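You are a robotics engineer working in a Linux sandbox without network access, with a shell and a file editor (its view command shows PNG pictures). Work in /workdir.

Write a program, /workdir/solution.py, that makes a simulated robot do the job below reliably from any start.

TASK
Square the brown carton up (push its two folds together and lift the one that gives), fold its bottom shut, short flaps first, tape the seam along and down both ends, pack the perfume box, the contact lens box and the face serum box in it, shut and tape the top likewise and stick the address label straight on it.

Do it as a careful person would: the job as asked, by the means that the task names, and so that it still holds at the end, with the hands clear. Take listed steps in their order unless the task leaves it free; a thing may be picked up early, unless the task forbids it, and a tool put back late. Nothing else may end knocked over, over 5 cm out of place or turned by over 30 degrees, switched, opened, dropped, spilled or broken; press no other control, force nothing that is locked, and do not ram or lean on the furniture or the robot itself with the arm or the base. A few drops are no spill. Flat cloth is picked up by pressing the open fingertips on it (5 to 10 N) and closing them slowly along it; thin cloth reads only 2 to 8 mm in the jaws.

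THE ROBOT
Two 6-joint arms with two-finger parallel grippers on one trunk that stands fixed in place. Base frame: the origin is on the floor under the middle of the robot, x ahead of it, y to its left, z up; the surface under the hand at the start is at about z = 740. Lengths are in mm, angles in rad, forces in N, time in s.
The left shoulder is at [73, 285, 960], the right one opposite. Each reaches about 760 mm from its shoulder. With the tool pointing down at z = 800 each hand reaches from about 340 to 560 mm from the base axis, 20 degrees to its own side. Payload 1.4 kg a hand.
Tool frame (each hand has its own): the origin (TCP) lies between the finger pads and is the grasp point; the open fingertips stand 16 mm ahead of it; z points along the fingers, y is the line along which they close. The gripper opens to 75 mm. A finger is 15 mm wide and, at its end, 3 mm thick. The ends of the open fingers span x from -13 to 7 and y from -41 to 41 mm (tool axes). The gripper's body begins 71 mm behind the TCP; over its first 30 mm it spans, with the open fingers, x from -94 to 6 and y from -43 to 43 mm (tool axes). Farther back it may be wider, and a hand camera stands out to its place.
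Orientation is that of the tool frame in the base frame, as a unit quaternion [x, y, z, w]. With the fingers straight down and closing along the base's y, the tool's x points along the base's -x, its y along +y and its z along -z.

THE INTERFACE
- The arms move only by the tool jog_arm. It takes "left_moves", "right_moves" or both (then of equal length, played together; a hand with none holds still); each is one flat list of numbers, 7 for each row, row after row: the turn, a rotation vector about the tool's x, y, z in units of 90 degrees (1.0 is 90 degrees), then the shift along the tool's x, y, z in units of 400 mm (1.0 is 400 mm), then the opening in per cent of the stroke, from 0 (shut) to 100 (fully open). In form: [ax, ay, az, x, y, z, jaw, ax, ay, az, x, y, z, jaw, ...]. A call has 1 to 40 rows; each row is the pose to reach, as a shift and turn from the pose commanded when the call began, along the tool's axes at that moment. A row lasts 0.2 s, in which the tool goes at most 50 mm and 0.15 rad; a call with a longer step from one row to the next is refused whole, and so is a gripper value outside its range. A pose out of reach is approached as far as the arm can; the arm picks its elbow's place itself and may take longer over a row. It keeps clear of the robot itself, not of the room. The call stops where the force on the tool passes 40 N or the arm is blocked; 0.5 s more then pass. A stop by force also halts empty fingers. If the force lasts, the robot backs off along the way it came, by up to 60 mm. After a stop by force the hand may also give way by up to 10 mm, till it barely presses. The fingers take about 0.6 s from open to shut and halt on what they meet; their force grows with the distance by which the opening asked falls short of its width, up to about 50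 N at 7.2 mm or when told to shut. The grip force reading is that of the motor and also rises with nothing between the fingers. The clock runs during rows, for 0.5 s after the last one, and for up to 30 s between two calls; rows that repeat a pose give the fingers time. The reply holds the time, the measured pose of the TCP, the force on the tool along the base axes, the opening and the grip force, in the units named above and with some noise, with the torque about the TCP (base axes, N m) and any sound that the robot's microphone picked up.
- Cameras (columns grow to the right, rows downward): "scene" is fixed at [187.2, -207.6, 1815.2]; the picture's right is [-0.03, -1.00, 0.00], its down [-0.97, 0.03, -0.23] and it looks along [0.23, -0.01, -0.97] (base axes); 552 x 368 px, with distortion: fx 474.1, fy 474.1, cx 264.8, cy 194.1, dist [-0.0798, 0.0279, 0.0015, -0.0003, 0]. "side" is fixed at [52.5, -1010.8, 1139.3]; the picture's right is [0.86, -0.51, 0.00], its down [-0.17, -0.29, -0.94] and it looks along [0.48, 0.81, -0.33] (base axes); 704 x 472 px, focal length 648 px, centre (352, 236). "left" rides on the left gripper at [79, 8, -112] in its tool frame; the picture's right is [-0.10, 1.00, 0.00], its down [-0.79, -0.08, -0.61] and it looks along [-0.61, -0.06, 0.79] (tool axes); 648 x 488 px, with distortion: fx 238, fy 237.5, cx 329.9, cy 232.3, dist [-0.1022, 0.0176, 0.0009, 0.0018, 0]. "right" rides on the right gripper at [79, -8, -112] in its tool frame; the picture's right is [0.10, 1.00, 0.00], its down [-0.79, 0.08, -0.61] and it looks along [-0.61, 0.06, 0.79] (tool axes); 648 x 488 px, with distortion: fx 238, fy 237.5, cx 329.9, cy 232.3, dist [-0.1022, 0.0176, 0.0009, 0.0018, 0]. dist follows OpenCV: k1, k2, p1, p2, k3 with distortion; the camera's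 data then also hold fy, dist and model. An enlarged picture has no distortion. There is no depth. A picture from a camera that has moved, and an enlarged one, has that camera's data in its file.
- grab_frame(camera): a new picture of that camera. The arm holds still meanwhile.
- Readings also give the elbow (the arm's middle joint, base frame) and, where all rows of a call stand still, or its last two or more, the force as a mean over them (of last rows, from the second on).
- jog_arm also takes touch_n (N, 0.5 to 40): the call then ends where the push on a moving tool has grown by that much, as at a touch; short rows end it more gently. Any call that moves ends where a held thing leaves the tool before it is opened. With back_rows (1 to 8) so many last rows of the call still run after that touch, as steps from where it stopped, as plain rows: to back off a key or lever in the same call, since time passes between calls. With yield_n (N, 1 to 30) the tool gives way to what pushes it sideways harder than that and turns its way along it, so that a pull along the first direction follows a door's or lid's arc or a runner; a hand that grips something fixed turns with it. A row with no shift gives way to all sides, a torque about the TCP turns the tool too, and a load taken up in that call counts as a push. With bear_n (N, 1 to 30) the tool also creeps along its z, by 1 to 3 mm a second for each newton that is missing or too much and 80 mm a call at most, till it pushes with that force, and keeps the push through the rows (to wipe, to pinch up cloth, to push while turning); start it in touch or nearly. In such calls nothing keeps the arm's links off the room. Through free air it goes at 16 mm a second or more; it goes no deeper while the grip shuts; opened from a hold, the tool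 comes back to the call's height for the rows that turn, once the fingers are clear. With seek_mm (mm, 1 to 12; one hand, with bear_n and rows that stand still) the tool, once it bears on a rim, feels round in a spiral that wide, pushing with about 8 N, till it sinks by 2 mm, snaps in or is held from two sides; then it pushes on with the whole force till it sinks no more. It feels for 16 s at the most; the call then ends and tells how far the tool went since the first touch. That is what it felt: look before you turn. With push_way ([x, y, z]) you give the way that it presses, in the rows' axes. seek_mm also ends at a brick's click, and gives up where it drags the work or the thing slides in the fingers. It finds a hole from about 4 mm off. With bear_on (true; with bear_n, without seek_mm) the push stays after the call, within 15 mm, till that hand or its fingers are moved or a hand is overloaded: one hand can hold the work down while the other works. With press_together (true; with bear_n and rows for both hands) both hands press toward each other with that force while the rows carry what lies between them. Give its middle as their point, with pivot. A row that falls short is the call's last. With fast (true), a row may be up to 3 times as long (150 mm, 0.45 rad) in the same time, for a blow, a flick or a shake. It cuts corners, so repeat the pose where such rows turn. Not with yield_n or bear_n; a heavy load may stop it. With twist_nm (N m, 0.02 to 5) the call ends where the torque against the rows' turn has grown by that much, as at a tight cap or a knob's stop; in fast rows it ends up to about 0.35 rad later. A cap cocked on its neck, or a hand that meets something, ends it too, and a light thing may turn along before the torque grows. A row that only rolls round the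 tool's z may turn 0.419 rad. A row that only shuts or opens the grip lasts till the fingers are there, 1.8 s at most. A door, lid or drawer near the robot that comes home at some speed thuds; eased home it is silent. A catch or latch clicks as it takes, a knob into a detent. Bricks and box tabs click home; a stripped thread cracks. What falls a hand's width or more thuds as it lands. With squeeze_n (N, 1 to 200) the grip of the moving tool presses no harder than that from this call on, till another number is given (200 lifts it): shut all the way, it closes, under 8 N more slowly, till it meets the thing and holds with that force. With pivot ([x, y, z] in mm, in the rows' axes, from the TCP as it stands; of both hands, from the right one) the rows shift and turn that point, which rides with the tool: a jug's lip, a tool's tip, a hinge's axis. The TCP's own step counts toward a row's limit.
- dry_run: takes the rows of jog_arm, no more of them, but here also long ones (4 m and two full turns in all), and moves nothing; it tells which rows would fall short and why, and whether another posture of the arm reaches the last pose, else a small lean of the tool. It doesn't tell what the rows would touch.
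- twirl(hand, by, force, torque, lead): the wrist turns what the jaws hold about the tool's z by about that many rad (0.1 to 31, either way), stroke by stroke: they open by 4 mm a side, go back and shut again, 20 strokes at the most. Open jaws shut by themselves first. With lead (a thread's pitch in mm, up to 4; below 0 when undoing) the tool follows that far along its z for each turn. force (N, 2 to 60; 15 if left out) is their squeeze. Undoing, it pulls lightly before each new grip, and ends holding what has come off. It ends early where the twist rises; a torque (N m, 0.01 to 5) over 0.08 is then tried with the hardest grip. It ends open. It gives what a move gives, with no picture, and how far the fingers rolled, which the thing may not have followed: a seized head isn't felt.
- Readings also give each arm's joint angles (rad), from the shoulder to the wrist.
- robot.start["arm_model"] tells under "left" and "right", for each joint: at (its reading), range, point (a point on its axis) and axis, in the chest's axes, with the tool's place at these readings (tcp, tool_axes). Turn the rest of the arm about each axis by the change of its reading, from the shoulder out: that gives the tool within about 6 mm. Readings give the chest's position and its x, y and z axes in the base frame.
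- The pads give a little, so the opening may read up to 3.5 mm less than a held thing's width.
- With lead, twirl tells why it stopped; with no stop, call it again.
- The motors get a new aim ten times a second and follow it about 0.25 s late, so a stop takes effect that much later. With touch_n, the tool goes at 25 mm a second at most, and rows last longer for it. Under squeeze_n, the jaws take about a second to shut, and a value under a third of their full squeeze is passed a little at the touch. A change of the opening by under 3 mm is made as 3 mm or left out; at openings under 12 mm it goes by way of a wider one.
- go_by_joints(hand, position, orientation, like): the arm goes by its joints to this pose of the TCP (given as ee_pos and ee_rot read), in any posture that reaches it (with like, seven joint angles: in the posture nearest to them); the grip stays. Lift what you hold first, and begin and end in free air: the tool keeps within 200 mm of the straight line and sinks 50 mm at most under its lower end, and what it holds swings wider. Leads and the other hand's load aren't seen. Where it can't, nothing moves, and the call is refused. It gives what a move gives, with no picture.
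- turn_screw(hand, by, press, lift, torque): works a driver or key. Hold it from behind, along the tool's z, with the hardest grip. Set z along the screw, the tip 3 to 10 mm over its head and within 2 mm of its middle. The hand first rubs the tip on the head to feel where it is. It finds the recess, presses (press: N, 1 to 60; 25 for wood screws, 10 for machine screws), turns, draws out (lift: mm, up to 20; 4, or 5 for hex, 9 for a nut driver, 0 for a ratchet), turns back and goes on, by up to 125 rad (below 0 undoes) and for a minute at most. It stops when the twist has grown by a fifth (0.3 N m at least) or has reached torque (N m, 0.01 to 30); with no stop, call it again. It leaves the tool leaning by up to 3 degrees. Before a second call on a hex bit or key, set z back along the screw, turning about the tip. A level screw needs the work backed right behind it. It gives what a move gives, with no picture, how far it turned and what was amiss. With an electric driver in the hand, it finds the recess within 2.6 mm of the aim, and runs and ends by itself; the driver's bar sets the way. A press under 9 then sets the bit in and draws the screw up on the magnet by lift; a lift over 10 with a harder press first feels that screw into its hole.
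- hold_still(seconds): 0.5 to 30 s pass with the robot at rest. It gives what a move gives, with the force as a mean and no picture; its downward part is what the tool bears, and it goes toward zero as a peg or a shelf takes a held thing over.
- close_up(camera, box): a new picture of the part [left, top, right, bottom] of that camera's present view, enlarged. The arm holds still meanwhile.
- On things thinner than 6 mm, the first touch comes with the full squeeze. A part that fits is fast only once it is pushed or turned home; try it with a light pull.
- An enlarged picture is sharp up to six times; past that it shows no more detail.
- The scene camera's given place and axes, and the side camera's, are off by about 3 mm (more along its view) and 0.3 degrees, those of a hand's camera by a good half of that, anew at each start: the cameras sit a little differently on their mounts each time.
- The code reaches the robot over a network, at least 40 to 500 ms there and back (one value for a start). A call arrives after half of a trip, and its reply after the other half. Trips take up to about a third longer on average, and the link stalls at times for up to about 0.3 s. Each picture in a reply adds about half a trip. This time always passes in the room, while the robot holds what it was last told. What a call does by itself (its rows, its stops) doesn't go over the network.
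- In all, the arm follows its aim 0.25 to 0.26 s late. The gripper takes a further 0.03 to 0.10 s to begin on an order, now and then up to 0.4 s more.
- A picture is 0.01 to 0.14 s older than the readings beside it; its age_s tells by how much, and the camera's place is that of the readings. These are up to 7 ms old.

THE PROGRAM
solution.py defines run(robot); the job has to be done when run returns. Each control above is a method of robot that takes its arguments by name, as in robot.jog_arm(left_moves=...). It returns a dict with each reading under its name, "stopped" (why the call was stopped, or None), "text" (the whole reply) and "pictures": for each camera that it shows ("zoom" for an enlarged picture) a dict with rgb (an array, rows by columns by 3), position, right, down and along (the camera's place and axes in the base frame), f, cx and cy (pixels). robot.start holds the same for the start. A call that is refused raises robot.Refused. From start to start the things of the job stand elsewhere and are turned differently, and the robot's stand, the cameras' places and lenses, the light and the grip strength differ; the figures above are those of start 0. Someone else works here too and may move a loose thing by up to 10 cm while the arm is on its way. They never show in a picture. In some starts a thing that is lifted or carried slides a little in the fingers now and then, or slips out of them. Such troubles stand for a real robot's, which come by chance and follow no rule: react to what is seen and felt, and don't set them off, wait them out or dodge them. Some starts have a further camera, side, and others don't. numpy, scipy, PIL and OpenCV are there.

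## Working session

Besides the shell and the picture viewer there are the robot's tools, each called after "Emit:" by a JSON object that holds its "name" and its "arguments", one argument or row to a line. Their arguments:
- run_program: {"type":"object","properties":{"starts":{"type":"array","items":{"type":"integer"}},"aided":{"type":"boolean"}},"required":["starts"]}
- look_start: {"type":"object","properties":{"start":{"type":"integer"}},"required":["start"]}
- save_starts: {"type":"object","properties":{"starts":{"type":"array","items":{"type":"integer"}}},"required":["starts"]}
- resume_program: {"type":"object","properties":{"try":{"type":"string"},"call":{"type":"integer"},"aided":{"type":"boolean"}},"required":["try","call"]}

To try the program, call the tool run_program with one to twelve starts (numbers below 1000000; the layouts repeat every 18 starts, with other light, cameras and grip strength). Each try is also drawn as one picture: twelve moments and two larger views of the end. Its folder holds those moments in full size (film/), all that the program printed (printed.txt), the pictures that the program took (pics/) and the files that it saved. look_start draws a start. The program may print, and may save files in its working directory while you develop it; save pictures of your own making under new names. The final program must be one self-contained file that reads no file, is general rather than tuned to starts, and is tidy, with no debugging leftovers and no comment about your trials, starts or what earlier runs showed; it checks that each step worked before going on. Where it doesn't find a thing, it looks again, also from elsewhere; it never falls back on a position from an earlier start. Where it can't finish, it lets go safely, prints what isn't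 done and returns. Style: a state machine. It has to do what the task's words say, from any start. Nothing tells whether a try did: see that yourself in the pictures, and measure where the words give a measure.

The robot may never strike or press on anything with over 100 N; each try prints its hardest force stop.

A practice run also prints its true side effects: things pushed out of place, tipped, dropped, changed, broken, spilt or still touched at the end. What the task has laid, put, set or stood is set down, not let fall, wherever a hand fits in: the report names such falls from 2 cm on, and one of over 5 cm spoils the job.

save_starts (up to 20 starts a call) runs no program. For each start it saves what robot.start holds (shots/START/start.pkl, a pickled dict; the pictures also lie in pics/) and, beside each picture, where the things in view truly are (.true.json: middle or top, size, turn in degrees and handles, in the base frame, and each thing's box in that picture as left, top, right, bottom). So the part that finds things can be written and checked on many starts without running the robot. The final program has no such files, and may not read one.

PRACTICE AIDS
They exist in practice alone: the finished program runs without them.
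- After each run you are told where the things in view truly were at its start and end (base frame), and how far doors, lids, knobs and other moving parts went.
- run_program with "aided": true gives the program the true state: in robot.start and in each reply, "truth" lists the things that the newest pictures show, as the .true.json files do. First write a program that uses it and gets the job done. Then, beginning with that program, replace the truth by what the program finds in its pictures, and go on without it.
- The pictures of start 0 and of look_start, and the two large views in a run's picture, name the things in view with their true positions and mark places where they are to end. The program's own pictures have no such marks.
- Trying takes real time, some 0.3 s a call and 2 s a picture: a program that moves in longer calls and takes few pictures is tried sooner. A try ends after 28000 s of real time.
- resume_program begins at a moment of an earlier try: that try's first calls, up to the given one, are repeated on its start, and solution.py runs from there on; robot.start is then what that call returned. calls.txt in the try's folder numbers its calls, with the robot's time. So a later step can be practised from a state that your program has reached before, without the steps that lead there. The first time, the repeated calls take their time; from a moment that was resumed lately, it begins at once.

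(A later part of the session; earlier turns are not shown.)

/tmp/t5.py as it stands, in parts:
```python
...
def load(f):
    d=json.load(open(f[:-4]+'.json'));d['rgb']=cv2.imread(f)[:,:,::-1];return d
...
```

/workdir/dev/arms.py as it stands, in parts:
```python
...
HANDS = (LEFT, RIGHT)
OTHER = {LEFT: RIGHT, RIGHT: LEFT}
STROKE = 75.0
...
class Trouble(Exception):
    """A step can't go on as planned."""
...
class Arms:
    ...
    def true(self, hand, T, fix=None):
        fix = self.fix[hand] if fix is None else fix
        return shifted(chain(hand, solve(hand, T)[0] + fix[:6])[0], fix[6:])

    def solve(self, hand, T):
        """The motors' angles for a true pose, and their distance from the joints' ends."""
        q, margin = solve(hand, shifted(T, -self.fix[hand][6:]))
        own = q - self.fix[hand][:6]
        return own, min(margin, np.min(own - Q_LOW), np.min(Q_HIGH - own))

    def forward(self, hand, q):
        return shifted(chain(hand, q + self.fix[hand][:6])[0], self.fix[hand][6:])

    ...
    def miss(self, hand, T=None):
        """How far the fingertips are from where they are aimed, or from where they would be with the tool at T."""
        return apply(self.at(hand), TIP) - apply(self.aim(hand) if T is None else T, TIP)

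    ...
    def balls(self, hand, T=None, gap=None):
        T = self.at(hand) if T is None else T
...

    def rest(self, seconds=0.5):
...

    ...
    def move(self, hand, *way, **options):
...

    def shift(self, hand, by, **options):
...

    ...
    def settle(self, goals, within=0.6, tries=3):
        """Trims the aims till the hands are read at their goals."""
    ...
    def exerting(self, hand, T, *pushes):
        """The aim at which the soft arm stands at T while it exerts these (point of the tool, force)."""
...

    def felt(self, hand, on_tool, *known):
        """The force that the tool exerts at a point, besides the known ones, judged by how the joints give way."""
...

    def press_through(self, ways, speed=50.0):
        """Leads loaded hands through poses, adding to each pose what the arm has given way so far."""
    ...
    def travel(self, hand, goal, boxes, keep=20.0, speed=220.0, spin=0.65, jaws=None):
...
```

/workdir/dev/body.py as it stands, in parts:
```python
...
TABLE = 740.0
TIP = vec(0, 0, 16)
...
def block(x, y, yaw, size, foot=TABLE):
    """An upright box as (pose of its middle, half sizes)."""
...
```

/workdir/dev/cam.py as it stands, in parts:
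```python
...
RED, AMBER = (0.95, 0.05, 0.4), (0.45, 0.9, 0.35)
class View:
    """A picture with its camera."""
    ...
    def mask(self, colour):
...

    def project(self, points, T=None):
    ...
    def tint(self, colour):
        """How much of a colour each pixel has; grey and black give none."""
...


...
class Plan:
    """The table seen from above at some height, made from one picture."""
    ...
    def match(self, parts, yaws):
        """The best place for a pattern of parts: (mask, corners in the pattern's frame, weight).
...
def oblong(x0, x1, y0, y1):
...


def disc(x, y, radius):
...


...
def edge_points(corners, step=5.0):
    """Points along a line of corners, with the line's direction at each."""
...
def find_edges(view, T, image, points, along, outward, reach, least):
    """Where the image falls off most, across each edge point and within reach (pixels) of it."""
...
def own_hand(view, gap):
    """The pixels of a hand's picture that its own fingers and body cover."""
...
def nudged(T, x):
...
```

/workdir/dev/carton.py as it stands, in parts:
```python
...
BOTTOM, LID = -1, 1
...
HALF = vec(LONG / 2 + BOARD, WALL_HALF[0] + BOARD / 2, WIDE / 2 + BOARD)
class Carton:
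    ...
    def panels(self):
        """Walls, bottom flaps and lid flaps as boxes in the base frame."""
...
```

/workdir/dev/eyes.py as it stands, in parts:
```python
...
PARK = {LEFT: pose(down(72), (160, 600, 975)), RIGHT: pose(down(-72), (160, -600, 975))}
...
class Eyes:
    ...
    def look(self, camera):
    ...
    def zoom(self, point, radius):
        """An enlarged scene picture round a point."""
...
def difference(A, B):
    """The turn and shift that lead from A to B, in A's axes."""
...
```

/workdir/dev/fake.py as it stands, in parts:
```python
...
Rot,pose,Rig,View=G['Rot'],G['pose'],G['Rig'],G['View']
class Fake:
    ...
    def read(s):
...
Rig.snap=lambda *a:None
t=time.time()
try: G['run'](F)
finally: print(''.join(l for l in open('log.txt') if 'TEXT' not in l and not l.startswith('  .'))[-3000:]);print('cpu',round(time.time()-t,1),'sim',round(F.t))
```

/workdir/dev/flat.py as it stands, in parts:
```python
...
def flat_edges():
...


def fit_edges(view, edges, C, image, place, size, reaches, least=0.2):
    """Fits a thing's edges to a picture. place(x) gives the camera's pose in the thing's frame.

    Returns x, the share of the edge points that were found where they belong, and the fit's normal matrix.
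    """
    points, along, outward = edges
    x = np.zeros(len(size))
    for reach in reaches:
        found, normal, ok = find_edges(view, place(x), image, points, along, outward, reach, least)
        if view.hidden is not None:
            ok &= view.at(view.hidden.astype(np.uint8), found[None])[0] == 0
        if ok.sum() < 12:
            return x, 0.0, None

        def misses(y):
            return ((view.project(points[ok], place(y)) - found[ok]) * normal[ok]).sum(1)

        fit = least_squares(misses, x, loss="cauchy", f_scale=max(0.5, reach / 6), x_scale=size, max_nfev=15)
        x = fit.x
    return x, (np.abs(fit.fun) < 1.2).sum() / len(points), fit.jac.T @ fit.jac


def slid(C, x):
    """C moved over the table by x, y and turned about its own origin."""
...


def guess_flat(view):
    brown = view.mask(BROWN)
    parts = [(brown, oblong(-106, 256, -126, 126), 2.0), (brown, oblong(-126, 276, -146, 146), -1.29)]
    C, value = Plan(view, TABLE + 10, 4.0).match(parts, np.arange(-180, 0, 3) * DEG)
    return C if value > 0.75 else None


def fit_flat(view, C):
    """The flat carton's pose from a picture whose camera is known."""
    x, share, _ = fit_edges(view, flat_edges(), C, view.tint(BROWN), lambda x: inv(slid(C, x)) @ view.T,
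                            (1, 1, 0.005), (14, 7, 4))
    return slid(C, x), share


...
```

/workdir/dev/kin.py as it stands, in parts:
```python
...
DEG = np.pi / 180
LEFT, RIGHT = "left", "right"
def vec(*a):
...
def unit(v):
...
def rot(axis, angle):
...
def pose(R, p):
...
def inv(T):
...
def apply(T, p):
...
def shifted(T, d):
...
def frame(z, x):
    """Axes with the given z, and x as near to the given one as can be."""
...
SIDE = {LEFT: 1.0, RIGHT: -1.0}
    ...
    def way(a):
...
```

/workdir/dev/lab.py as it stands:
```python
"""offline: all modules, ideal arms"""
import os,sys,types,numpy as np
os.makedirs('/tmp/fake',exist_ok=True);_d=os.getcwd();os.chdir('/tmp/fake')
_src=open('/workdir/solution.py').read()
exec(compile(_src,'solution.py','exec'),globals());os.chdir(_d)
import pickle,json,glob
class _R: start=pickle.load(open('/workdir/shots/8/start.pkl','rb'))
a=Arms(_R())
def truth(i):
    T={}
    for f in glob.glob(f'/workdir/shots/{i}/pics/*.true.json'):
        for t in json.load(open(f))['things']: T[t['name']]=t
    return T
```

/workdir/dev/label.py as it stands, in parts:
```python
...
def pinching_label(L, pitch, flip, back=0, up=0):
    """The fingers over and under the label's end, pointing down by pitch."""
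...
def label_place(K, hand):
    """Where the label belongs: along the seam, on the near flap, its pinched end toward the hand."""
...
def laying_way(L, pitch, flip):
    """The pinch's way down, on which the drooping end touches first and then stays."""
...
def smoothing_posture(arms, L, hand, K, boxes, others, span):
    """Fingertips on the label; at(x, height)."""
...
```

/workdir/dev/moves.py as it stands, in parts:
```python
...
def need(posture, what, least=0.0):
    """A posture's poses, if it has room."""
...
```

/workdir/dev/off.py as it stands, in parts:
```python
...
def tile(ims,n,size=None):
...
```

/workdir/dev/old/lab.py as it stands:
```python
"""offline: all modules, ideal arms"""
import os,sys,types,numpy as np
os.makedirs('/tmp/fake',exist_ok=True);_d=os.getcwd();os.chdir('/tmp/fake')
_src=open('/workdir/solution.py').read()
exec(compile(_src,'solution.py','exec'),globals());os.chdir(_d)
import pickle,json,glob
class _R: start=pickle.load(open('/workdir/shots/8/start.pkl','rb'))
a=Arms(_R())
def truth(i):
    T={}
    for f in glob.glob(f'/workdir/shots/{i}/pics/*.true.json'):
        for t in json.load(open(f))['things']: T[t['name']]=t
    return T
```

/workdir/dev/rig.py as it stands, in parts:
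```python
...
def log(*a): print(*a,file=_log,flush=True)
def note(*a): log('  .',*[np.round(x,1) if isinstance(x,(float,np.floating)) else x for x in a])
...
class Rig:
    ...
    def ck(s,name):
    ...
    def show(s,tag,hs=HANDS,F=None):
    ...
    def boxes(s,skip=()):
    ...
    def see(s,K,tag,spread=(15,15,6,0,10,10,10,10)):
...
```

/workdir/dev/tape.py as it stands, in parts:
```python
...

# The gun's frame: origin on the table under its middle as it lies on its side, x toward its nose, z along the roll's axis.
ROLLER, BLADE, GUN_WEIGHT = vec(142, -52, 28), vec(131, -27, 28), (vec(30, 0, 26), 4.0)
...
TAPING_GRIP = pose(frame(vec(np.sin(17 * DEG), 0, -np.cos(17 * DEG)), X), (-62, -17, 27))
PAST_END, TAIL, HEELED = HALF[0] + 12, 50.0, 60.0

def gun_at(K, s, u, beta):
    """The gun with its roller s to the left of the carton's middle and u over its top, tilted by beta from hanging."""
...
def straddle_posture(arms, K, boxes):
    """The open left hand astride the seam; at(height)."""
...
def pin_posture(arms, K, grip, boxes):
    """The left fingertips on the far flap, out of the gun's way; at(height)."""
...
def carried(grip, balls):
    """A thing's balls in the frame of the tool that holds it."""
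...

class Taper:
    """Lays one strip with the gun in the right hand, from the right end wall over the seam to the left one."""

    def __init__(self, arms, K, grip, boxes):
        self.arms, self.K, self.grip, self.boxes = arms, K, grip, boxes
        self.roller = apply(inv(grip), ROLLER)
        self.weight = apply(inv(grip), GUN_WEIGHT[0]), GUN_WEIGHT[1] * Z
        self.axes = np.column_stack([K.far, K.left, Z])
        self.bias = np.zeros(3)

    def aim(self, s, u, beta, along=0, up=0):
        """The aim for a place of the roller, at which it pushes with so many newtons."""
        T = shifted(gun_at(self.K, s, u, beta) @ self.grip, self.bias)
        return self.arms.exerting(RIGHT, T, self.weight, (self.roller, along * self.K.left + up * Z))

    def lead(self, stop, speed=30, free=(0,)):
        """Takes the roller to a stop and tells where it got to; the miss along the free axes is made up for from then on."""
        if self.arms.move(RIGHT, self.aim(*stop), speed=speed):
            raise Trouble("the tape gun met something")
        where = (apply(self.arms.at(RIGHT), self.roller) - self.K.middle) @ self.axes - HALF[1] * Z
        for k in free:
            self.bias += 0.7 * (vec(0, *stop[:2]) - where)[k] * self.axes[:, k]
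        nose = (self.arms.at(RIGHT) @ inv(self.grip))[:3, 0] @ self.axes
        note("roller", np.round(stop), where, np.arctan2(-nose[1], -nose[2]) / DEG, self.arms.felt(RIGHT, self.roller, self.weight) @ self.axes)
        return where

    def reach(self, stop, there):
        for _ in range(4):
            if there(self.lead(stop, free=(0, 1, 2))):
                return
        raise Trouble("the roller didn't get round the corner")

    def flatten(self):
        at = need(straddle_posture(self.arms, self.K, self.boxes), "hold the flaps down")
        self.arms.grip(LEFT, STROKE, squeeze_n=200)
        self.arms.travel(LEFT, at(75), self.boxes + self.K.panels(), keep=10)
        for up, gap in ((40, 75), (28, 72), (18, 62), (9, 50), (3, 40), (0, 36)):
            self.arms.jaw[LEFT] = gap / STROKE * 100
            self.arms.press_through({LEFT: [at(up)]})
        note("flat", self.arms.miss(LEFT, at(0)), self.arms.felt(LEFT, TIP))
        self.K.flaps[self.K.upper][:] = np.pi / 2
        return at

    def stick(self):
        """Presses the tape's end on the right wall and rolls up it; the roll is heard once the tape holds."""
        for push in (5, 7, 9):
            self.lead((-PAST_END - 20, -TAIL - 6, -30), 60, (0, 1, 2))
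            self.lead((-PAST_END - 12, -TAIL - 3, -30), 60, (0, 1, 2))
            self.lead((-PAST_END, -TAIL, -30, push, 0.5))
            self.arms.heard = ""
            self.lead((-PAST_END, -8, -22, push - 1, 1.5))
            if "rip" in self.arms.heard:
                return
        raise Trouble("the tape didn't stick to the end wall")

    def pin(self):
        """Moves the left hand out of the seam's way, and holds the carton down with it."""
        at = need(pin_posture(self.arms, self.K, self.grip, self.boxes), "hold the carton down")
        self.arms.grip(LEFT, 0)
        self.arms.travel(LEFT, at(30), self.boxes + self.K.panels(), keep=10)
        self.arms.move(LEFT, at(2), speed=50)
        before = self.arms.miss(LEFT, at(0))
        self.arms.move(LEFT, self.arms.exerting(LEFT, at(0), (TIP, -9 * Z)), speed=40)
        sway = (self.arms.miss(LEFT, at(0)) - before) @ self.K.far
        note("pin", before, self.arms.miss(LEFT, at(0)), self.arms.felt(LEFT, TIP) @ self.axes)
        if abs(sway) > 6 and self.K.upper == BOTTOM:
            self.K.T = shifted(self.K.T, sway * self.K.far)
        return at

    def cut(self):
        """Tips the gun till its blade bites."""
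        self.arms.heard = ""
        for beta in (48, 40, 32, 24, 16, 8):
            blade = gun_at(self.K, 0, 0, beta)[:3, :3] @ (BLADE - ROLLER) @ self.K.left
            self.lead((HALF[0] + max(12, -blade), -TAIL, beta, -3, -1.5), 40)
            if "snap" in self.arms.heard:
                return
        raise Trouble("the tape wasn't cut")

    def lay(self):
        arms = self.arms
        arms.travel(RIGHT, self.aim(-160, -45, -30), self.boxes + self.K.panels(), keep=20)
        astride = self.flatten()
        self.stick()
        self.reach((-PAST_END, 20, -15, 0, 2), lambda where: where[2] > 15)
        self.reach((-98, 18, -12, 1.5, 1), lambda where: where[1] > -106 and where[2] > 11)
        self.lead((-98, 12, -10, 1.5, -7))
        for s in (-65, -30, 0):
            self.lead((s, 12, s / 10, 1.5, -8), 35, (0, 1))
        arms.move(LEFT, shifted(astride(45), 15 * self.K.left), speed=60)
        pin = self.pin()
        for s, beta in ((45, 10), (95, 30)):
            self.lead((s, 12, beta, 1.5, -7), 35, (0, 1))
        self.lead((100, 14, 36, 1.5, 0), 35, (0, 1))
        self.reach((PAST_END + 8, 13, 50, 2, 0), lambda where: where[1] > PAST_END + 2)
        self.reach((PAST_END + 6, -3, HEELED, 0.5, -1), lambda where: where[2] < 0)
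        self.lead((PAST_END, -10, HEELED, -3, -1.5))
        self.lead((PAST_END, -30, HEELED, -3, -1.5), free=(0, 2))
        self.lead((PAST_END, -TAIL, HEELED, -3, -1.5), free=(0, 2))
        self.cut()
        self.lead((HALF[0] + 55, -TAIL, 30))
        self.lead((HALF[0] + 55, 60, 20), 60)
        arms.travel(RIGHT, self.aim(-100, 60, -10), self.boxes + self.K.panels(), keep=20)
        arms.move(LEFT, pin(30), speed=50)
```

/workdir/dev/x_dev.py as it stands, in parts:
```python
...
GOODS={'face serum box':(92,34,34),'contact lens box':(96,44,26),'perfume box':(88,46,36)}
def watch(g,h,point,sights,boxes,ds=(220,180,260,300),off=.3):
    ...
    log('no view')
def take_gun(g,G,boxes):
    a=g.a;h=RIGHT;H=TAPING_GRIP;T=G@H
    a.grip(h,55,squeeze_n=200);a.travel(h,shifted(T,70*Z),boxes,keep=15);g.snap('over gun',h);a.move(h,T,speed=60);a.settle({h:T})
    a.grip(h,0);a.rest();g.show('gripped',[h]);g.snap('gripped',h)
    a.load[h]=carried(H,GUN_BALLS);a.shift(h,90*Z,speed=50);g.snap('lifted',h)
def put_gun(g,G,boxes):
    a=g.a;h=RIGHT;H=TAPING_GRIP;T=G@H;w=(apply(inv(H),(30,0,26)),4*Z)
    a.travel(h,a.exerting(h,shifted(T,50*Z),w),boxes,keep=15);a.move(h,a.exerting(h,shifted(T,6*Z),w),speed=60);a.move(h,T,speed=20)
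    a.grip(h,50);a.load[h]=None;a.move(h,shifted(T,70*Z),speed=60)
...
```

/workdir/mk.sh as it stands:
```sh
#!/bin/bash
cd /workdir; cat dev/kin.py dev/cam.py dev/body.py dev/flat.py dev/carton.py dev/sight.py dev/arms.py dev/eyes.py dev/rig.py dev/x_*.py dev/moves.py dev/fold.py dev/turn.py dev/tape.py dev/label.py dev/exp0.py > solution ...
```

View /tmp/a.png

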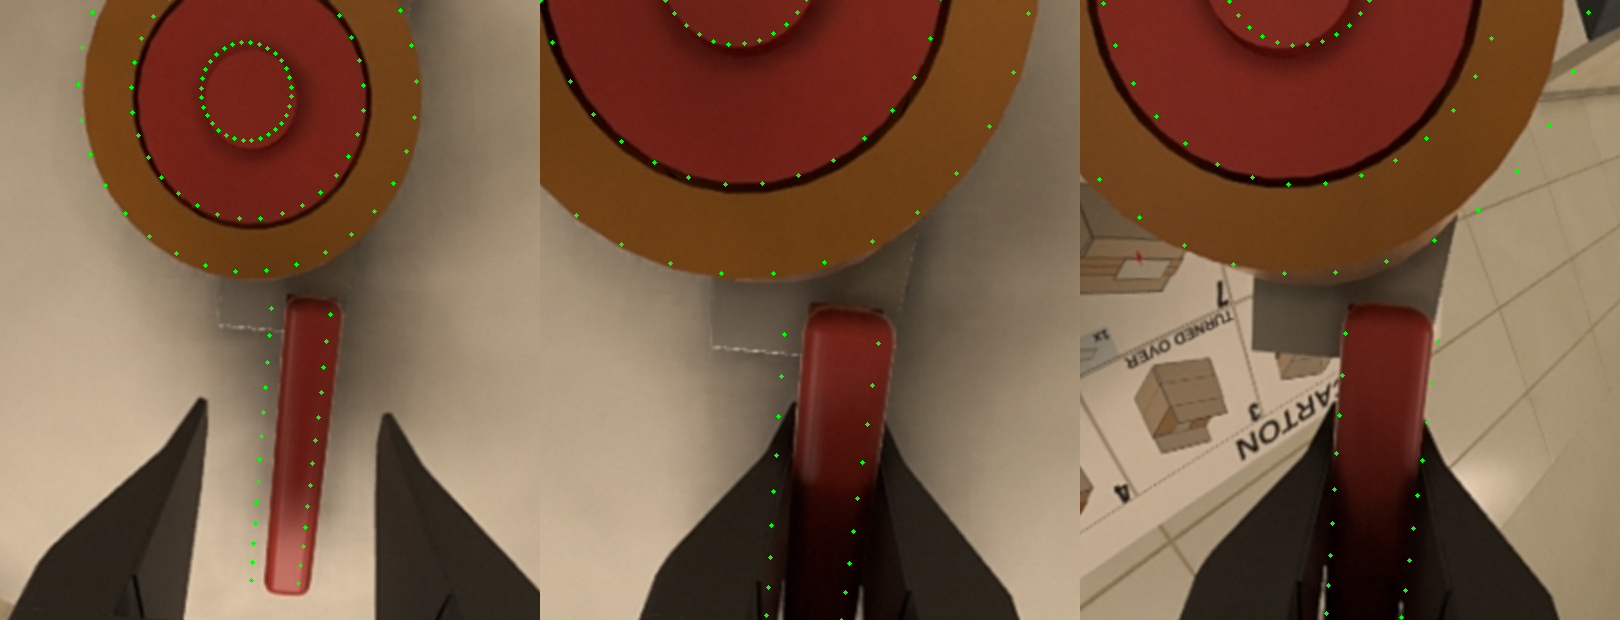

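```bash
cd /workdir && python3 - <<'E'
s=open('dev/flat.py').read()
i,j=s.index("def fit_edges"),s.index("def guess_flat")
body=s[i:j];s=s[:i]+s[j:];open('dev/flat.py','w').write(s)
body=body.replace('def fit_edges(view, edges, C, image, place, size, reaches, least=0.2):','def fit_edges(view, edges, image, place, size, reaches, least=0.2, pull=0.0):')
body=body.replace('''place(x) gives the camera's pose in the thing's frame.
''','''place(x) gives the camera's pose in the thing's frame; pull draws x / size to 0.
''')
body=body.replace("return ((view.project(points[ok], place(y)) - found[ok]) * normal[ok]).sum(1)","return np.r_[((view.project(points[ok], place(y)) - found[ok]) * normal[ok]).sum(1), pull * y / size]")
body=body.replace("(np.abs(fit.fun) < 1.2)","(np.abs(fit.fun[:-len(x)]) < 1.2)")
c=open('dev/cam.py').read()
c+='''

'''+body.rstrip()+'''


def box_edges(middle, half, eye, step=4.0):
    """Points on the outline of a box as seen from the eye, with the directions along the outline and outward."""
    parts = []
    for axis, a, b in product(range(3), (-1, 1), (-1, 1)):
        along, u, v = np.roll(np.eye(3), -axis, 0) * vec(1, a, b)[:, None]
        shown = [(eye - middle) @ face > half @ np.abs(face) for face in (u, v)]
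        if shown[0] != shown[1]:
            points, ways = edge_points([middle + half * (u + v + end * along) for end in (-1, 1)], step)
            parts.append((points, ways, np.tile(v if shown[0] else u, (len(points), 1))))
    return joined_edges(*parts)


def ring_edges(middle, radius):
    outward = np.column_stack([disc(0, 0, 1), np.zeros(32)])
    outward = np.vstack([outward, outward @ rot(Z, np.pi / 32)])
    return middle + radius * outward, np.cross(outward, Z), outward


def joined_edges(*parts):
    return tuple(np.vstack(arrays) for arrays in zip(*parts))
'''
open('dev/cam.py','w').write(c)
s=open('dev/flat.py').read().replace("flat_edges(), C, view","flat_edges(), view");open('dev/flat.py','w').write(s)
t=open('dev/tape.py').read()
i,j=t.index("# The gun's frame"),t.index("PAST_END, TAIL")
t=t[:i]+t[j:];open('dev/tape.py','w').write(t)
E
cat > dev/gun.py <<'E'

# ---------------------------------------------------------------- the tape gun

# The gun's frame: origin on the table under its middle as it lies on its side, x toward its nose, z along the roll's axis.
ROLL, ROLLER, BLADE, GUN_WEIGHT = vec(36, 7, 54), vec(142, -52, 28), vec(131, -27, 28), (vec(30, 0, 26), 4.0)
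HANDLE = vec(-93.5, -20, 29), vec(59.5, 10.5, 13.5)
GUN_BALLS = np.array([(36 + 30 * np.cos(a), 7 + 30 * np.sin(a), z, 24) for a in np.arange(8) * np.pi / 4 for z in (20, 38)]
                     + [(x, -20, 29, 15) for x in (-140, -115, -90, -65, -40)] + [(100, -22, z, 14) for z in (12, 42)], float)
TAPING_GRIP = pose(frame(vec(np.sin(17 * DEG), 0, -np.cos(17 * DEG)), X), (-60, -20, 27))


def gun_edges(eye):
    return joined_edges(ring_edges(ROLL, 37), box_edges(*HANDLE, eye))


def guess_gun(view):
    red, amber = view.mask(RED), view.mask(AMBER)
    parts = [(red, disc(36, 7, 34), 0.4), (red, oblong(-145, -40, -28, -12), 0.4), (amber, disc(36, 7, 54), 0.4)]
    G, value = Plan(view, TABLE + 45, 3.0, (200, -900), (850, -150)).match(parts, np.arange(-90, 91, 5) * DEG)
    return G if value > 0.6 else None


def fit_gun(view, G, reaches=(14, 7, 4)):
    """The pose of the gun that lies on the table, and the share of its edges that were found."""
    x, share, _ = fit_edges(view, gun_edges(apply(inv(G), view.T[:3, 3])), view.tint(RED), lambda x: inv(slid(G, x)) @ view.T,
                            (1, 1, 0.01), reaches, 0.08)
    return slid(G, x), share


def fit_grip(view, grip):
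    """The tool's pose in the frame of the gun that it holds, and the share of the gun's edges that were found."""
    edges = gun_edges((grip @ view.mount)[:3, 3])
    edges = tuple(a[edges[0][:, 0] > -46] for a in edges)
    x, share, _ = fit_edges(view, edges, view.tint(RED), lambda x: nudged(grip, x) @ view.mount,
                            vec(0.015, 0.15, 0.015, 5, 0.7, 2), (24, 12, 6, 3), 0.06, 0.7)
    return nudged(grip, x), share
E
sed -i 's#dev/turn.py dev/tape.py#dev/turn.py dev/gun.py dev/tape.py#' mk.sh; ./mk.sh; cat > /tmp/l.py <<'E'
exec(open('/workdir/dev/lab.py').read())
for f in sorted(glob.glob('/workdir/runs/05[79]_start8/h*.pkl')+glob.glob('/workdir/runs/06[01]_start8/h*.pkl')):
    d=pickle.load(open(f,'rb'));T=d['tools']['right'][0];t=[t for t in d['truth'] or [] if 'gun' in t['name']]
    if not t: continue
    t=t[0];v=View(d['pic'],T@d['mount']['right']);v.mount=d['mount']['right'];v.hidden=own_hand(v,d['tools']['right'][1])
    if 'over' in f: G,sh=fit_gun(v,pose(rot(Z,25*DEG),(452,-486,740)),(24,12,6,3));print(f[-16:],G[:3,3],np.arctan2(G[1,0],G[0,0])/DEG,sh,t['centre'],t['yaw']);continue
    H,sh=fit_grip(v,TAPING_GRIP);M=T@inv(H);D=difference(TAPING_GRIP,H)
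    print(f[-16:],D[:3]/DEG,D[3:],round(sh,2),'tilt',round(np.arccos(M[2,2])/DEG,1),t['tilt'],'dc',apply(M,(0,0,29))-t['centre'])
for i in range(19,24):
    d=pickle.load(open(f'/workdir/runs/055_start{i}/data.pkl','rb'))
    if i==19: print({k:type(x).__name__ for k,x in d.items()},[type(x).__name__ for x in d['right0']],[type(x).__name__ for x in d['red tape gun']])
E
python3 /tmp/l.py
```

```text
006_over gun.pkl [ 456.7 -493.9  740. ] 22.494732960239133 0.6319444444444444 [457.0, -492.0, 769.0] 22.0
h007_gripped.pkl [  0.3 -12.3   0. ] [ -0.7   0.7 -18.7] 0.48 tilt 12.5 0 dc [ 6.4  1.5 -4. ]
/h008_lifted.pkl [ 0.  -8.1  1.8] [ -2.   -1.8 -17.7] 0.48 tilt 5.5 6 dc [ 6.5  0.6 -3.5]
h009_hanging.pkl [  1.4 -10.7   0.5] [ -0.8   1.1 -20.5] 0.49 tilt 82.0 94 dc [ 7.8  2.3 -3.4]
8/h010_after.pkl [-0.2 11.8  0.3] [-5.3  1.   7.7] 0.48 tilt 102.3 95 dc [ 7.8 -3.2  5.7]
001_over gun.pkl [ 456.6 -494.   740. ] 22.496624203223835 0.6458333333333334 [457.0, -492.0, 769.0] 22.0
h002_gripped.pkl [ 0.5 -7.   1.1] [ -1.5  -1.1 -11.2] 0.45 tilt 7.3 0 dc [ 4.8  0.5 -3.1]
/h003_lifted.pkl [ -0.  -11.1   1.1] [ -0.6  -0.9 -17.9] 0.43 tilt 8.8 3 dc [ 6.2  0.6 -2.8]
{'scene': 'tuple', 'truth': 'dict', 'fix': 'dict', 'C': 'ndarray', 'mount': 'dict', 'side': 'tuple', 'flat': 'tuple', 'red tape gun': 'tuple', 'address label': 'tuple', 'perfume box': 'tuple', 'contact lens box': 'tuple', 'face serum box': 'tuple', 'right0': 'tuple', 'right1': 'tuple', 'left0': 'tuple', 'left1': 'tuple'} ['dict', 'list', 'dict'] ['dict', 'list', 'dict']
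```

```bash
cd /workdir && cat > /tmp/l.py <<'E'
exec(open('/workdir/dev/lab.py').read())
f=sorted(glob.glob('/workdir/runs/057_start8/h*.pkl'));ims=[]
for k in(0,1,3):
    d=pickle.load(open(f[k],'rb'));T=d['tools']['right'][0];v=View(d['pic'],T@d['mount']['right']);v.mount=d['mount']['right'];v.hidden=own_hand(v,d['tools']['right'][1])
    if k==0: G,sh=fit_gun(v,pose(rot(Z,25*DEG),(452,-486,740)),(24,12,6,3));C=inv(G)@v.T
    else: C=TAPING_GRIP@v.mount
    e=gun_edges(C[:3,3]);tint=v.tint(RED);found,n,ok=find_edges(v,C,tint,*e,8,.06)
    im=cv2.resize(np.dstack([np.clip(tint*400,0,255)]*3).astype(np.uint8)//(1+v.hidden[...,None]).astype(np.uint8),None,fx=2,fy=2,interpolation=cv2.INTER_CUBIC)
    for p,q,o in zip(v.project(e[0],C),found,ok):
        cv2.circle(im,(int(p[0]*2+1),int(p[1]*2+1)),2,(0,255,0),-1)
        if o: cv2.circle(im,(int(q[0]*2+1),int(q[1]*2+1)),2,(255,0,0),-1)
    ims.append(im[:620,360:860])
cv2.imwrite('/tmp/a.png',np.hstack(ims)[:,:,::-1])
E
python3 /tmp/l.py
```

```text
(no output)
```

View /tmp/a.png

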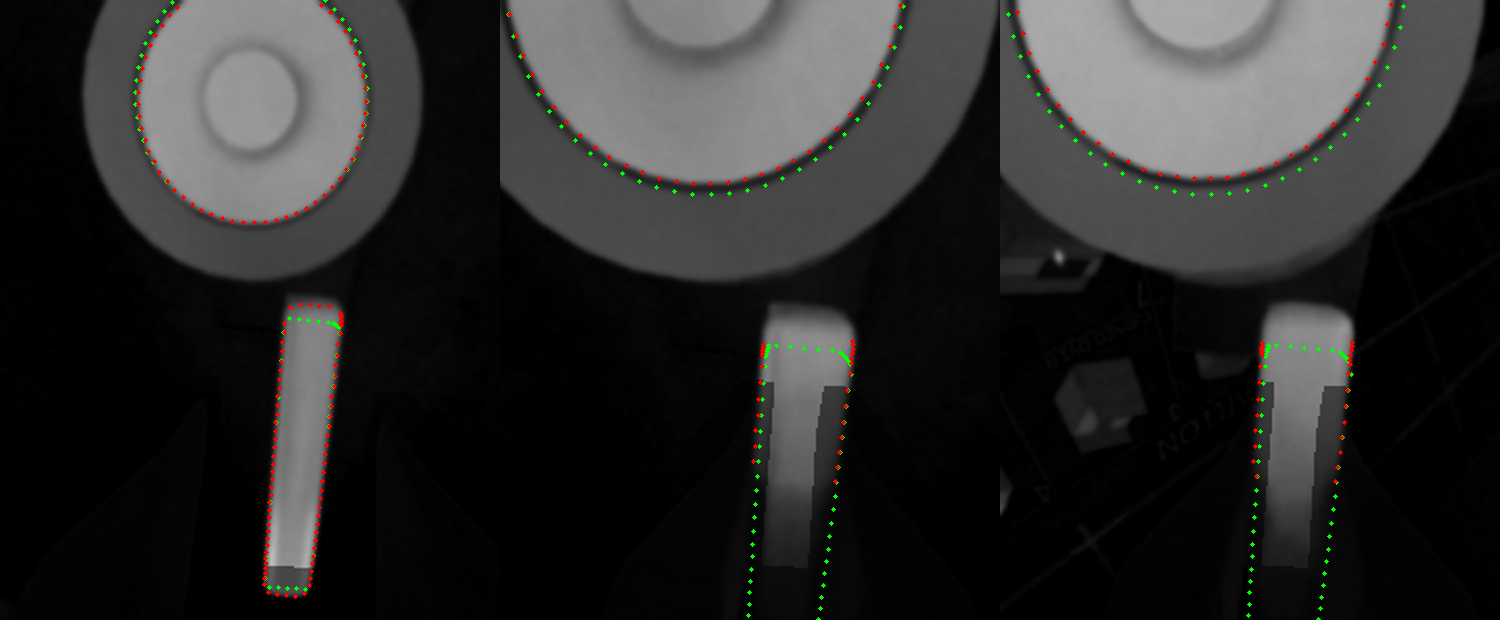

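```bash
cd /workdir && python3 - <<'E'
s=open('dev/gun.py').read()
s=s.replace("HANDLE = vec(-93.5, -20, 29), vec(59.5, 10.5, 13.5)","HANDLE, CORE = (vec(-92, -20, 29), vec(63, 10.5, 13.5)), 36.2")
s=s[:s.index("def gun_edges")]+s[s.index("def guess_gun"):s.index("def fit_gun")]+'''def fit_gun(view, G, reaches=(14, 7, 4)):
    """The pose of the gun that lies on the table, and the share of its edges that were found."""
    edges = joined_edges(ring_edges(ROLL, CORE), box_edges(*HANDLE, apply(inv(G), view.T[:3, 3])))
    x, share, _ = fit_edges(view, edges, view.tint(RED), lambda x: inv(slid(G, x)) @ view.T, (1, 1, 0.01), reaches, 0.08)
    return slid(G, x), share


def fit_grip(view, grip, lifted):
    """The tool's pose in the frame of the gun that it holds, and the share of the roll's core that was found.

    On the table the gun lies level; once lifted it may turn and slide between the pads.
    """
    free = np.eye(6)[[3, 4, 1 if lifted else 5]] * vec(0, 0.01, 0, 1, 1, 1)
    x, share, _ = fit_edges(view, ring_edges(ROLL, CORE), view.tint(RED), lambda x: nudged(grip, x @ free) @ view.mount,
                            np.ones(3), (24, 12, 6, 3), 0.12)
    return nudged(grip, x @ free), share
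'''
open('dev/gun.py','w').write(s)
c=open('dev/cam.py').read()
c=c.replace(", least=0.2, pull=0.0):",", least=0.2):").replace("; pull draws x / size to 0.",".").replace("return np.r_[((view.project(points[ok], place(y)) - found[ok]) * normal[ok]).sum(1), pull * y / size]","return ((view.project(points[ok], place(y)) - found[ok]) * normal[ok]).sum(1)").replace("fit.fun[:-len(x)]","fit.fun")
open('dev/cam.py','w').write(c)
E
./mk.sh; cat > /tmp/l.py <<'E'
exec(open('/workdir/dev/lab.py').read())
for f in sorted(glob.glob('/workdir/runs/05[79]_start8/h*.pkl')):
    d=pickle.load(open(f,'rb'));T=d['tools']['right'][0];t=[t for t in d['truth'] or [] if 'gun' in t['name']][0]
    v=View(d['pic'],T@d['mount']['right']);v.mount=d['mount']['right'];v.hidden=own_hand(v,d['tools']['right'][1])
    if 'over' in f: G,sh=fit_gun(v,pose(rot(Z,25*DEG),(452,-486,740)),(24,12,6,3));print(f[-16:],G[:3,3],np.arctan2(G[1,0],G[0,0])/DEG,sh,t['centre'],t['yaw']);H=TAPING_GRIP;continue
    H,sh=fit_grip(v,H,'gripped' not in f);M=T@inv(H);D=difference(TAPING_GRIP,H)
    print(f[-16:],D[:3]/DEG,D[3:],round(sh,2),'tilt',round(np.arccos(M[2,2])/DEG,1),t['tilt'],'dc',apply(M,(0,0,29))-t['centre'])
for i in range(19,24):
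    d=pickle.load(open(f'/workdir/runs/055_start{i}/data.pkl','rb'));a.fix=d['fix']
    v=View(d['scene'][0]);G=guess_gun(v);z=View(d['red tape gun'][0],white=v.white);G2,sh=fit_gun(z,G);t=d['truth'].get('red tape gun')
    f=lambda G:np.r_[G[:2,3],np.arctan2(G[1,0],G[0,0])/DEG]
    out=[i,t and (t['centre'][:2],t['yaw']),f(G),f(G2),round(sh,2)]
    for k in('right0','right1'):
        pic,_,raws=d[k];m=d['mount']['right'];h=View(pic,a.true('right',raws['right'])@m);h.mount=m;h.hidden=own_hand(h,75);G3,sh=fit_gun(h,G2,(16,8,4));out+=[f(G3),round(sh,2)]
    print(*out)
E
python3 /tmp/l.py
```

```text
006_over gun.pkl [ 455.9 -494.5  740. ] 22.364786011993885 0.7635135135135135 [457.0, -492.0, 769.0] 22.0
h007_gripped.pkl [0. 0. 0.] [-1.4  0.1  0.8] 0.47 tilt 0.3 0 dc [ 0.1 -1.5  0.6]
/h008_lifted.pkl [0.  3.1 0. ] [-1.4  1.   0.8] 0.47 tilt 5.7 6 dc [ 0.2 -1.   1.7]
h009_hanging.pkl [0.  3.2 0. ] [-1.4  1.   0.8] 0.47 tilt 93.5 94 dc [ 6.9 -3.9  3.1]
8/h010_after.pkl [0.  5.4 0. ] [-5.6  1.   1.1] 0.44 tilt 95.9 95 dc [ 6.9 -3.2  4.2]
001_over gun.pkl [ 455.9 -494.5  740. ] 22.3700518851605 0.7567567567567568 [457.0, -492.0, 769.0] 22.0
h002_gripped.pkl [0. 0. 0.] [-0.7  0.3  0.9] 0.47 tilt 0.3 0 dc [ 0.4 -0.8  0.5]
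/h003_lifted.pkl [0.  0.2 0. ] [-0.6  0.6  0.9] 0.47 tilt 2.6 3 dc [ 0.1 -1.6  2.4]Traceback (most recent call last):
  File "/tmp/l.py", line 14, in <module>
    pic,_,raws=d[k];m=d['mount']['right'];h=View(pic,a.true('right',raws['right'])@m);h.mount=m;h.hidden=own_hand(h,75);G3,sh=fit_gun(h,G2,(16,8,4));out+=[f(G3),round(sh,2)]
                                                     ~~~~~~^^^^^^^^^^^^^^^^^^^^^^^
  File "solution.py", line 704, in true
    return shifted(chain(hand, solve(hand, T)[0] + fix[:6])[0], fix[6:])
                               ~~~~~^^^^^^^^^
  File "solution.py", line 114, in solve
    x, z = T[:3, 0], T[:3, 2]
           ~^^^^^^^
TypeError: tuple indices must be integers or slices, not tuple
```

```bash
cd /workdir && sed -i "s/a.true('right',raws\['right'\])/a.true('right',raws['right'][0])/; 2,7d" /tmp/l.py && python3 /tmp/l.py
```

```text
19 ([538.0, -541.0], 9.0) [ 548. -537.    0.] [ 547.6 -538.2   10. ] 0.89 [ 540.2 -538.1    9.5] 0.82 [ 541.9 -537.1    9.7] 0.79
20 ([464.0, -546.0], -8.0) [ 461. -543.  -10.] [ 462.9 -545.1   -8. ] 0.86 [ 463.4 -550.5   -7.9] 0.81 [ 462.  -548.3   -8. ] 0.85
21 ([594.0, -563.0], 9.0) [ 596. -558.    5.] [ 592.5 -558.3    9.1] 0.68 [ 586.1 -557.     9.1] 0.77 [ 589.3 -559.     9.3] 0.74
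22 ([424.0, -476.0], 10.0) [ 419. -477.    5.] [ 420.4 -473.4   10.1] 0.82 [ 417.9 -479.1   10. ] 0.8 [ 416.9 -478.7   10.4] 0.7
23 ([533.0, -566.0], 34.0) [ 536. -564.   30.] [ 536.1 -566.    33.3] 0.87 [ 533.9 -570.3   33.3] 0.78 [ 539.5 -566.2   33.5] 0.74
```

```bash
cd /workdir && python3 - <<'E'
t=open('dev/tape.py').read()
t=t[:t.index("class Taper")]+'''class Taper:
    """Lays one strip with the gun in the right hand, from the right end wall over the seam to the left one.

    A stop of the roller is (s, u, beta, along, up): its place as in gun_at, and its push in newtons.
    """

    AIR, WALL, TOP = (), (0, 1), (0, 2)

    def __init__(self, arms, eyes, K, grip, boxes):
        self.arms, self.eyes, self.K, self.grip, self.boxes = arms, eyes, K, grip, boxes
        self.axes = np.column_stack([K.far, K.left, Z])
        self.bias = np.zeros(6)

    def watch_grip(self):
        grip, share = fit_grip(self.eyes.look(RIGHT), self.grip, True)
        if share > 0.25:
            self.grip = grip
        note("grip", difference(TAPING_GRIP, grip) / vec(DEG, DEG, DEG, 1, 1, 1), share)

    def aim(self, s, u, beta, along=0, up=0):
        pushes = (GUN_WEIGHT[0], GUN_WEIGHT[1] * Z), (ROLLER, along * self.K.left + up * Z)
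        T = self.arms.exerting(RIGHT, gun_at(self.K, s, u, beta) @ self.grip, *[(apply(inv(self.grip), p), f) for p, f in pushes])
        return self.arms.forward(RIGHT, self.arms.solve(RIGHT, T)[0] + self.bias)

    def lead(self, stop, touch=AIR, speed=30):
        """Takes the roller to a stop and tells where it got to. The miss is made up for from then on, but for the ways it is held in."""
        arms = self.arms
        if arms.move(RIGHT, self.aim(*stop), speed=speed):
            raise Trouble("the tape gun met something")
        self.watch_grip()
        G = arms.at(RIGHT) @ inv(self.grip)
        where = (apply(G, ROLLER) - self.K.middle) @ self.axes - HALF[1] * Z
        held = self.axes[:, touch] @ (where - vec(0, *stop[:2]))[list(touch)]
        goal = shifted(gun_at(self.K, *stop[:3]), held) @ self.grip
        self.bias += 0.7 * (arms.solve(RIGHT, goal)[0] - arms.solve(RIGHT, arms.at(RIGHT))[0])
        note("roller", np.round(stop), where, np.arctan2(-G[:3, 0] @ self.K.left, -G[2, 0]) / DEG, (G[:3, 2] @ self.axes)[1:] / DEG,
             arms.felt(RIGHT, apply(inv(self.grip), ROLLER), (apply(inv(self.grip), GUN_WEIGHT[0]), 4 * Z)) @ self.axes)
        return where

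    def reach(self, stop, there):
        for _ in range(4):
            if there(self.lead(stop)):
                return
        raise Trouble("the roller didn't get round the corner")

    def flatten(self):
        arms = self.arms
        at = need(straddle_posture(arms, self.K, self.boxes), "hold the flaps down")
        arms.grip(LEFT, STROKE, squeeze_n=200)
        arms.travel(LEFT, at(75), self.boxes + self.K.panels(), keep=10)
        for up, gap in ((40, 75), (28, 72), (18, 62), (9, 50), (3, 40), (0, 36)):
            arms.jaw[LEFT] = gap / STROKE * 100
            arms.press_through({LEFT: [at(up)]})
        arms.move(LEFT, arms.exerting(LEFT, arms.aim(LEFT), (TIP, -5 * Z)), speed=40)
        note("flat", arms.miss(LEFT, at(0)) @ self.axes, arms.felt(LEFT, TIP) @ self.axes)
        self.K.flaps[self.K.upper][:] = np.pi / 2
        return at

    def stick(self):
        """Presses the tape's end on the right wall and rolls up it; the tape is heard once it holds."""
        for push in (6, 8, 10):
            self.lead((-PAST_END - 22, -TAIL, -30), speed=60)
            self.lead((-PAST_END - 10, -TAIL, -30), speed=60)
            self.arms.heard = ""
            self.lead((-PAST_END, -TAIL, -30, push, 0.5), self.WALL)
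            self.lead((-PAST_END, -8, -22, push - 1, 1.5), self.WALL)
            if "rip" in self.arms.heard:
                return
        raise Trouble("the tape didn't stick to the end wall")

    def pin(self):
        """Moves the left hand out of the seam's way, and holds the carton down with it."""
        arms = self.arms
        at = need(pin_posture(arms, self.K, self.grip, self.boxes), "hold the carton down")
        arms.grip(LEFT, 0)
        arms.travel(LEFT, at(30), self.boxes + self.K.panels(), keep=10)
        arms.move(LEFT, at(2), speed=50)
        before = arms.miss(LEFT, at(0))
        arms.move(LEFT, arms.exerting(LEFT, at(0), (TIP, -9 * Z)), speed=40)
        sway = (arms.miss(LEFT, at(0)) - before) @ self.K.far
        note("pin", before @ self.axes, arms.miss(LEFT, at(0)) @ self.axes, arms.felt(LEFT, TIP) @ self.axes)
        if abs(sway) > 6 and self.K.upper == BOTTOM:
            self.K.T = shifted(self.K.T, sway * self.K.far)
        return at

    def cut(self):
        """Tips the gun till its blade bites."""
        self.arms.heard = ""
        for beta in (48, 40, 32, 24):
            blade = gun_at(self.K, 0, 0, beta)[:3, :3] @ (BLADE - ROLLER) @ self.K.left
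            self.lead((HALF[0] + max(12, -blade), -TAIL, beta, -3, -1.5), self.WALL, 40)
            if "snap" in self.arms.heard:
                return

    def lay(self):
        arms = self.arms
        arms.travel(RIGHT, self.aim(-160, -45, -30), self.boxes + self.K.panels(), keep=20)
        astride = self.flatten()
        self.watch_grip()
        self.stick()
        self.reach((-PAST_END, 20, -15, 0, 1), lambda where: where[2] > 15)
        self.reach((-102, 18, -12, 1, 0.5), lambda where: where[1] > -106 and where[2] > 11)
        for s in (-95, -65, -30, 0):
            self.lead((s, 12, s / 10, 1, -7), self.TOP, 35)
        arms.move(LEFT, shifted(astride(45), 15 * self.K.left), speed=60)
        pin = self.pin()
        for s, beta in ((35, 8), (65, 18), (92, 30)):
            self.lead((s, 12, beta, 1, -7), self.TOP, 35)
        self.lead((100, 13, 36, 1, 0), self.TOP, 35)
        self.reach((PAST_END + 6, 13, 50, 1.5, 0), lambda where: where[1] > PAST_END + 2)
        self.reach((PAST_END + 6, -3, HEELED, 0.5, -1), lambda where: where[2] < 0)
        for u in (-10, -30, -TAIL):
            self.lead((PAST_END, u, HEELED, -4.5, -1.5), self.WALL)
        self.cut()
        self.lead((HALF[0] + 55, -TAIL, 30))
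        self.lead((HALF[0] + 55, 60, 20), speed=60)
        arms.travel(RIGHT, self.aim(-100, 60, -10), self.boxes + self.K.panels(), keep=20)
        arms.move(LEFT, pin(30), speed=50)
'''
open('dev/tape.py','w').write(t)
x=open('dev/x_dev.py').read()
x=x[:x.index("def take_gun")]+'''def take_gun(g,G,boxes):
    a=g.a;h=RIGHT;H=TAPING_GRIP
    a.grip(h,55,squeeze_n=200);a.travel(h,shifted(G@H,70*Z),boxes,keep=15);G,sh=fit_gun(g.e.look(h),G,(24,12,6,3));T=G@H;a.move(h,T,speed=60);a.settle({h:T})
    a.grip(h,0);a.rest();H,s2=fit_grip(g.e.look(h),H,False);log('gun',G[:2,3],sh,s2,a.gap(h))
    a.load[h]=carried(H,GUN_BALLS);a.shift(h,90*Z,speed=50);return fit_grip(g.e.look(h),H,True)[0]
'''+x[x.index("def put_gun"):]
open('dev/x_dev.py','w').write(x)
f=open('dev/fake.py').read()
f=f.replace("t=time.time()\n","G['Eyes'].look=lambda *a:None;G['fit_gun']=lambda v,g,*a:(g,1);G['fit_grip']=lambda v,g,*a:(g,1)\nt=time.time()\n");open('dev/fake.py','w').write(f)
E
cat > dev/exp0.py <<'E'
def run(robot):
    g=Rig(robot,('057','i'));a=g.a;K=g.m['K']
    def park(*hs):
        for h in hs: a.travel(h,PARK[h],boxes+K.panels())
    G=pose(rot(Z,22*DEG),(457,-492,740));boxes=g.boxes(tuple(GOODS)+('gun',))
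    H=take_gun(g,G,boxes+K.panels());t=Taper(a,g.e,K,H,boxes)
    t.lay();put_gun(g,G,boxes+K.panels());boxes=g.boxes(tuple(GOODS));park(*HANDS);K=g.see(K,'taped',(15,15,6,0,0,0,0,0));g.zoom('side',K.middle,130,'side');g.ck('m')
    h=LEFT;own=SIDE[h]*K.left;p=K.middle+own*HALF[0]
    watch(g,h,p,[unit(-own-.6*Z),unit(-own-Z),unit(-own-Z+.5*K.far),unit(-own-1.5*Z)],boxes+K.panels(),(200,240,280));g.zoom(h,p,70,h+' end')
    L=pose(rot(Z,-28*DEG),(535,101,815))
    feeder=[block(564,86,-28*DEG,(120,118,75))];boxes=g.boxes(tuple(GOODS)+('address label','label feeder'))+feeder
    at=lambda back=0,up=0:pinching_label(L,30,1,back,up)
    a.grip(h,26,squeeze_n=200);a.travel(h,at(45),boxes+K.panels(),keep=12);a.move(h,at(8),speed=40);a.settle({h:at(8)})
    a.move(h,shifted(a.aim(h),8*L[:3,0]),speed=40);g.show('on',[h])
    a.grip(h,0);a.move(h,at(0,45),speed=30);a.move(h,at(0,120),speed=60)
    P=label_place(K,h);way=laying_way(P,30,1);a.load[h]=np.array([(x,0,z,22) for x in(-15,15) for z in(35,60,85)],float)
    a.travel(h,way[0],boxes+K.panels(),keep=20);a.settle({h:way[0]});g.zoom('scene',P[:3,3]+40*Z,110,'held');g.ck('n');a.load[h]=None
    off=a.aim(h)@inv(way[0]);way=[off@T for T in way]
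    a.move(h,*way[1:4],speed=30);g.zoom('side',P[:3,3],70,'half');a.move(h,*way[4:],speed=30);g.show('laid',[h]);g.zoom('side',P[:3,3],70,'laid')
    o=OTHER[h];at=need(smoothing_posture(a,P,o,K,boxes,a.balls(h),(0,42)),'press')
    a.grip(o,36);a.travel(o,at(0,30),boxes+K.panels(),keep=12);a.move(o,at(0,2),speed=40)
    for x in(0,42): a.move(o,a.exerting(o,at(x),(TIP,-4*Z)),speed=40);note('press',a.miss(o,at(x)),a.felt(o,TIP))
    g.zoom('side',P[:3,3],70,'pressed');g.ck('o')
    a.move(h,shifted(a.aim(h),4*Z),jaws={h:16});a.rest();g.zoom('side',P[:3,3],70,'opened')
    a.shift(h,-40*P[:3,0],speed=30);g.zoom('side',P[:3,3],70,'out');a.shift(h,50*Z)
    a.move(o,at(42,40));park(o)
    at=need(smoothing_posture(a,P,h,K,boxes,a.balls(o),(42,-48)),'smooth')
    for gap in(36,0):
        a.grip(h,gap);a.travel(h,at(30,30),boxes+K.panels(),keep=12);a.move(h,at(30,2),speed=40)
        for x in(30,-10,-50): a.move(h,a.exerting(h,at(x),(TIP,-4*Z+1.5*K.left)),speed=40);note('smooth',x,a.miss(h,at(x))@P[:3,:3],a.felt(h,TIP))
        a.move(h,at(-50,30))
    park(h);g.zoom('side',P[:3,3],70,'end');g.zoom('scene',P[:3,3],110,'end');log('target',P[:3,3],K.yaw);g.ck('q')
E
./mk.sh && python3 dev/fake.py 2>&1 | tail -3
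```

```text
target [ 355.  -162.6  844.4] 43.800000057295776

cpu 1.1 sim 183
```

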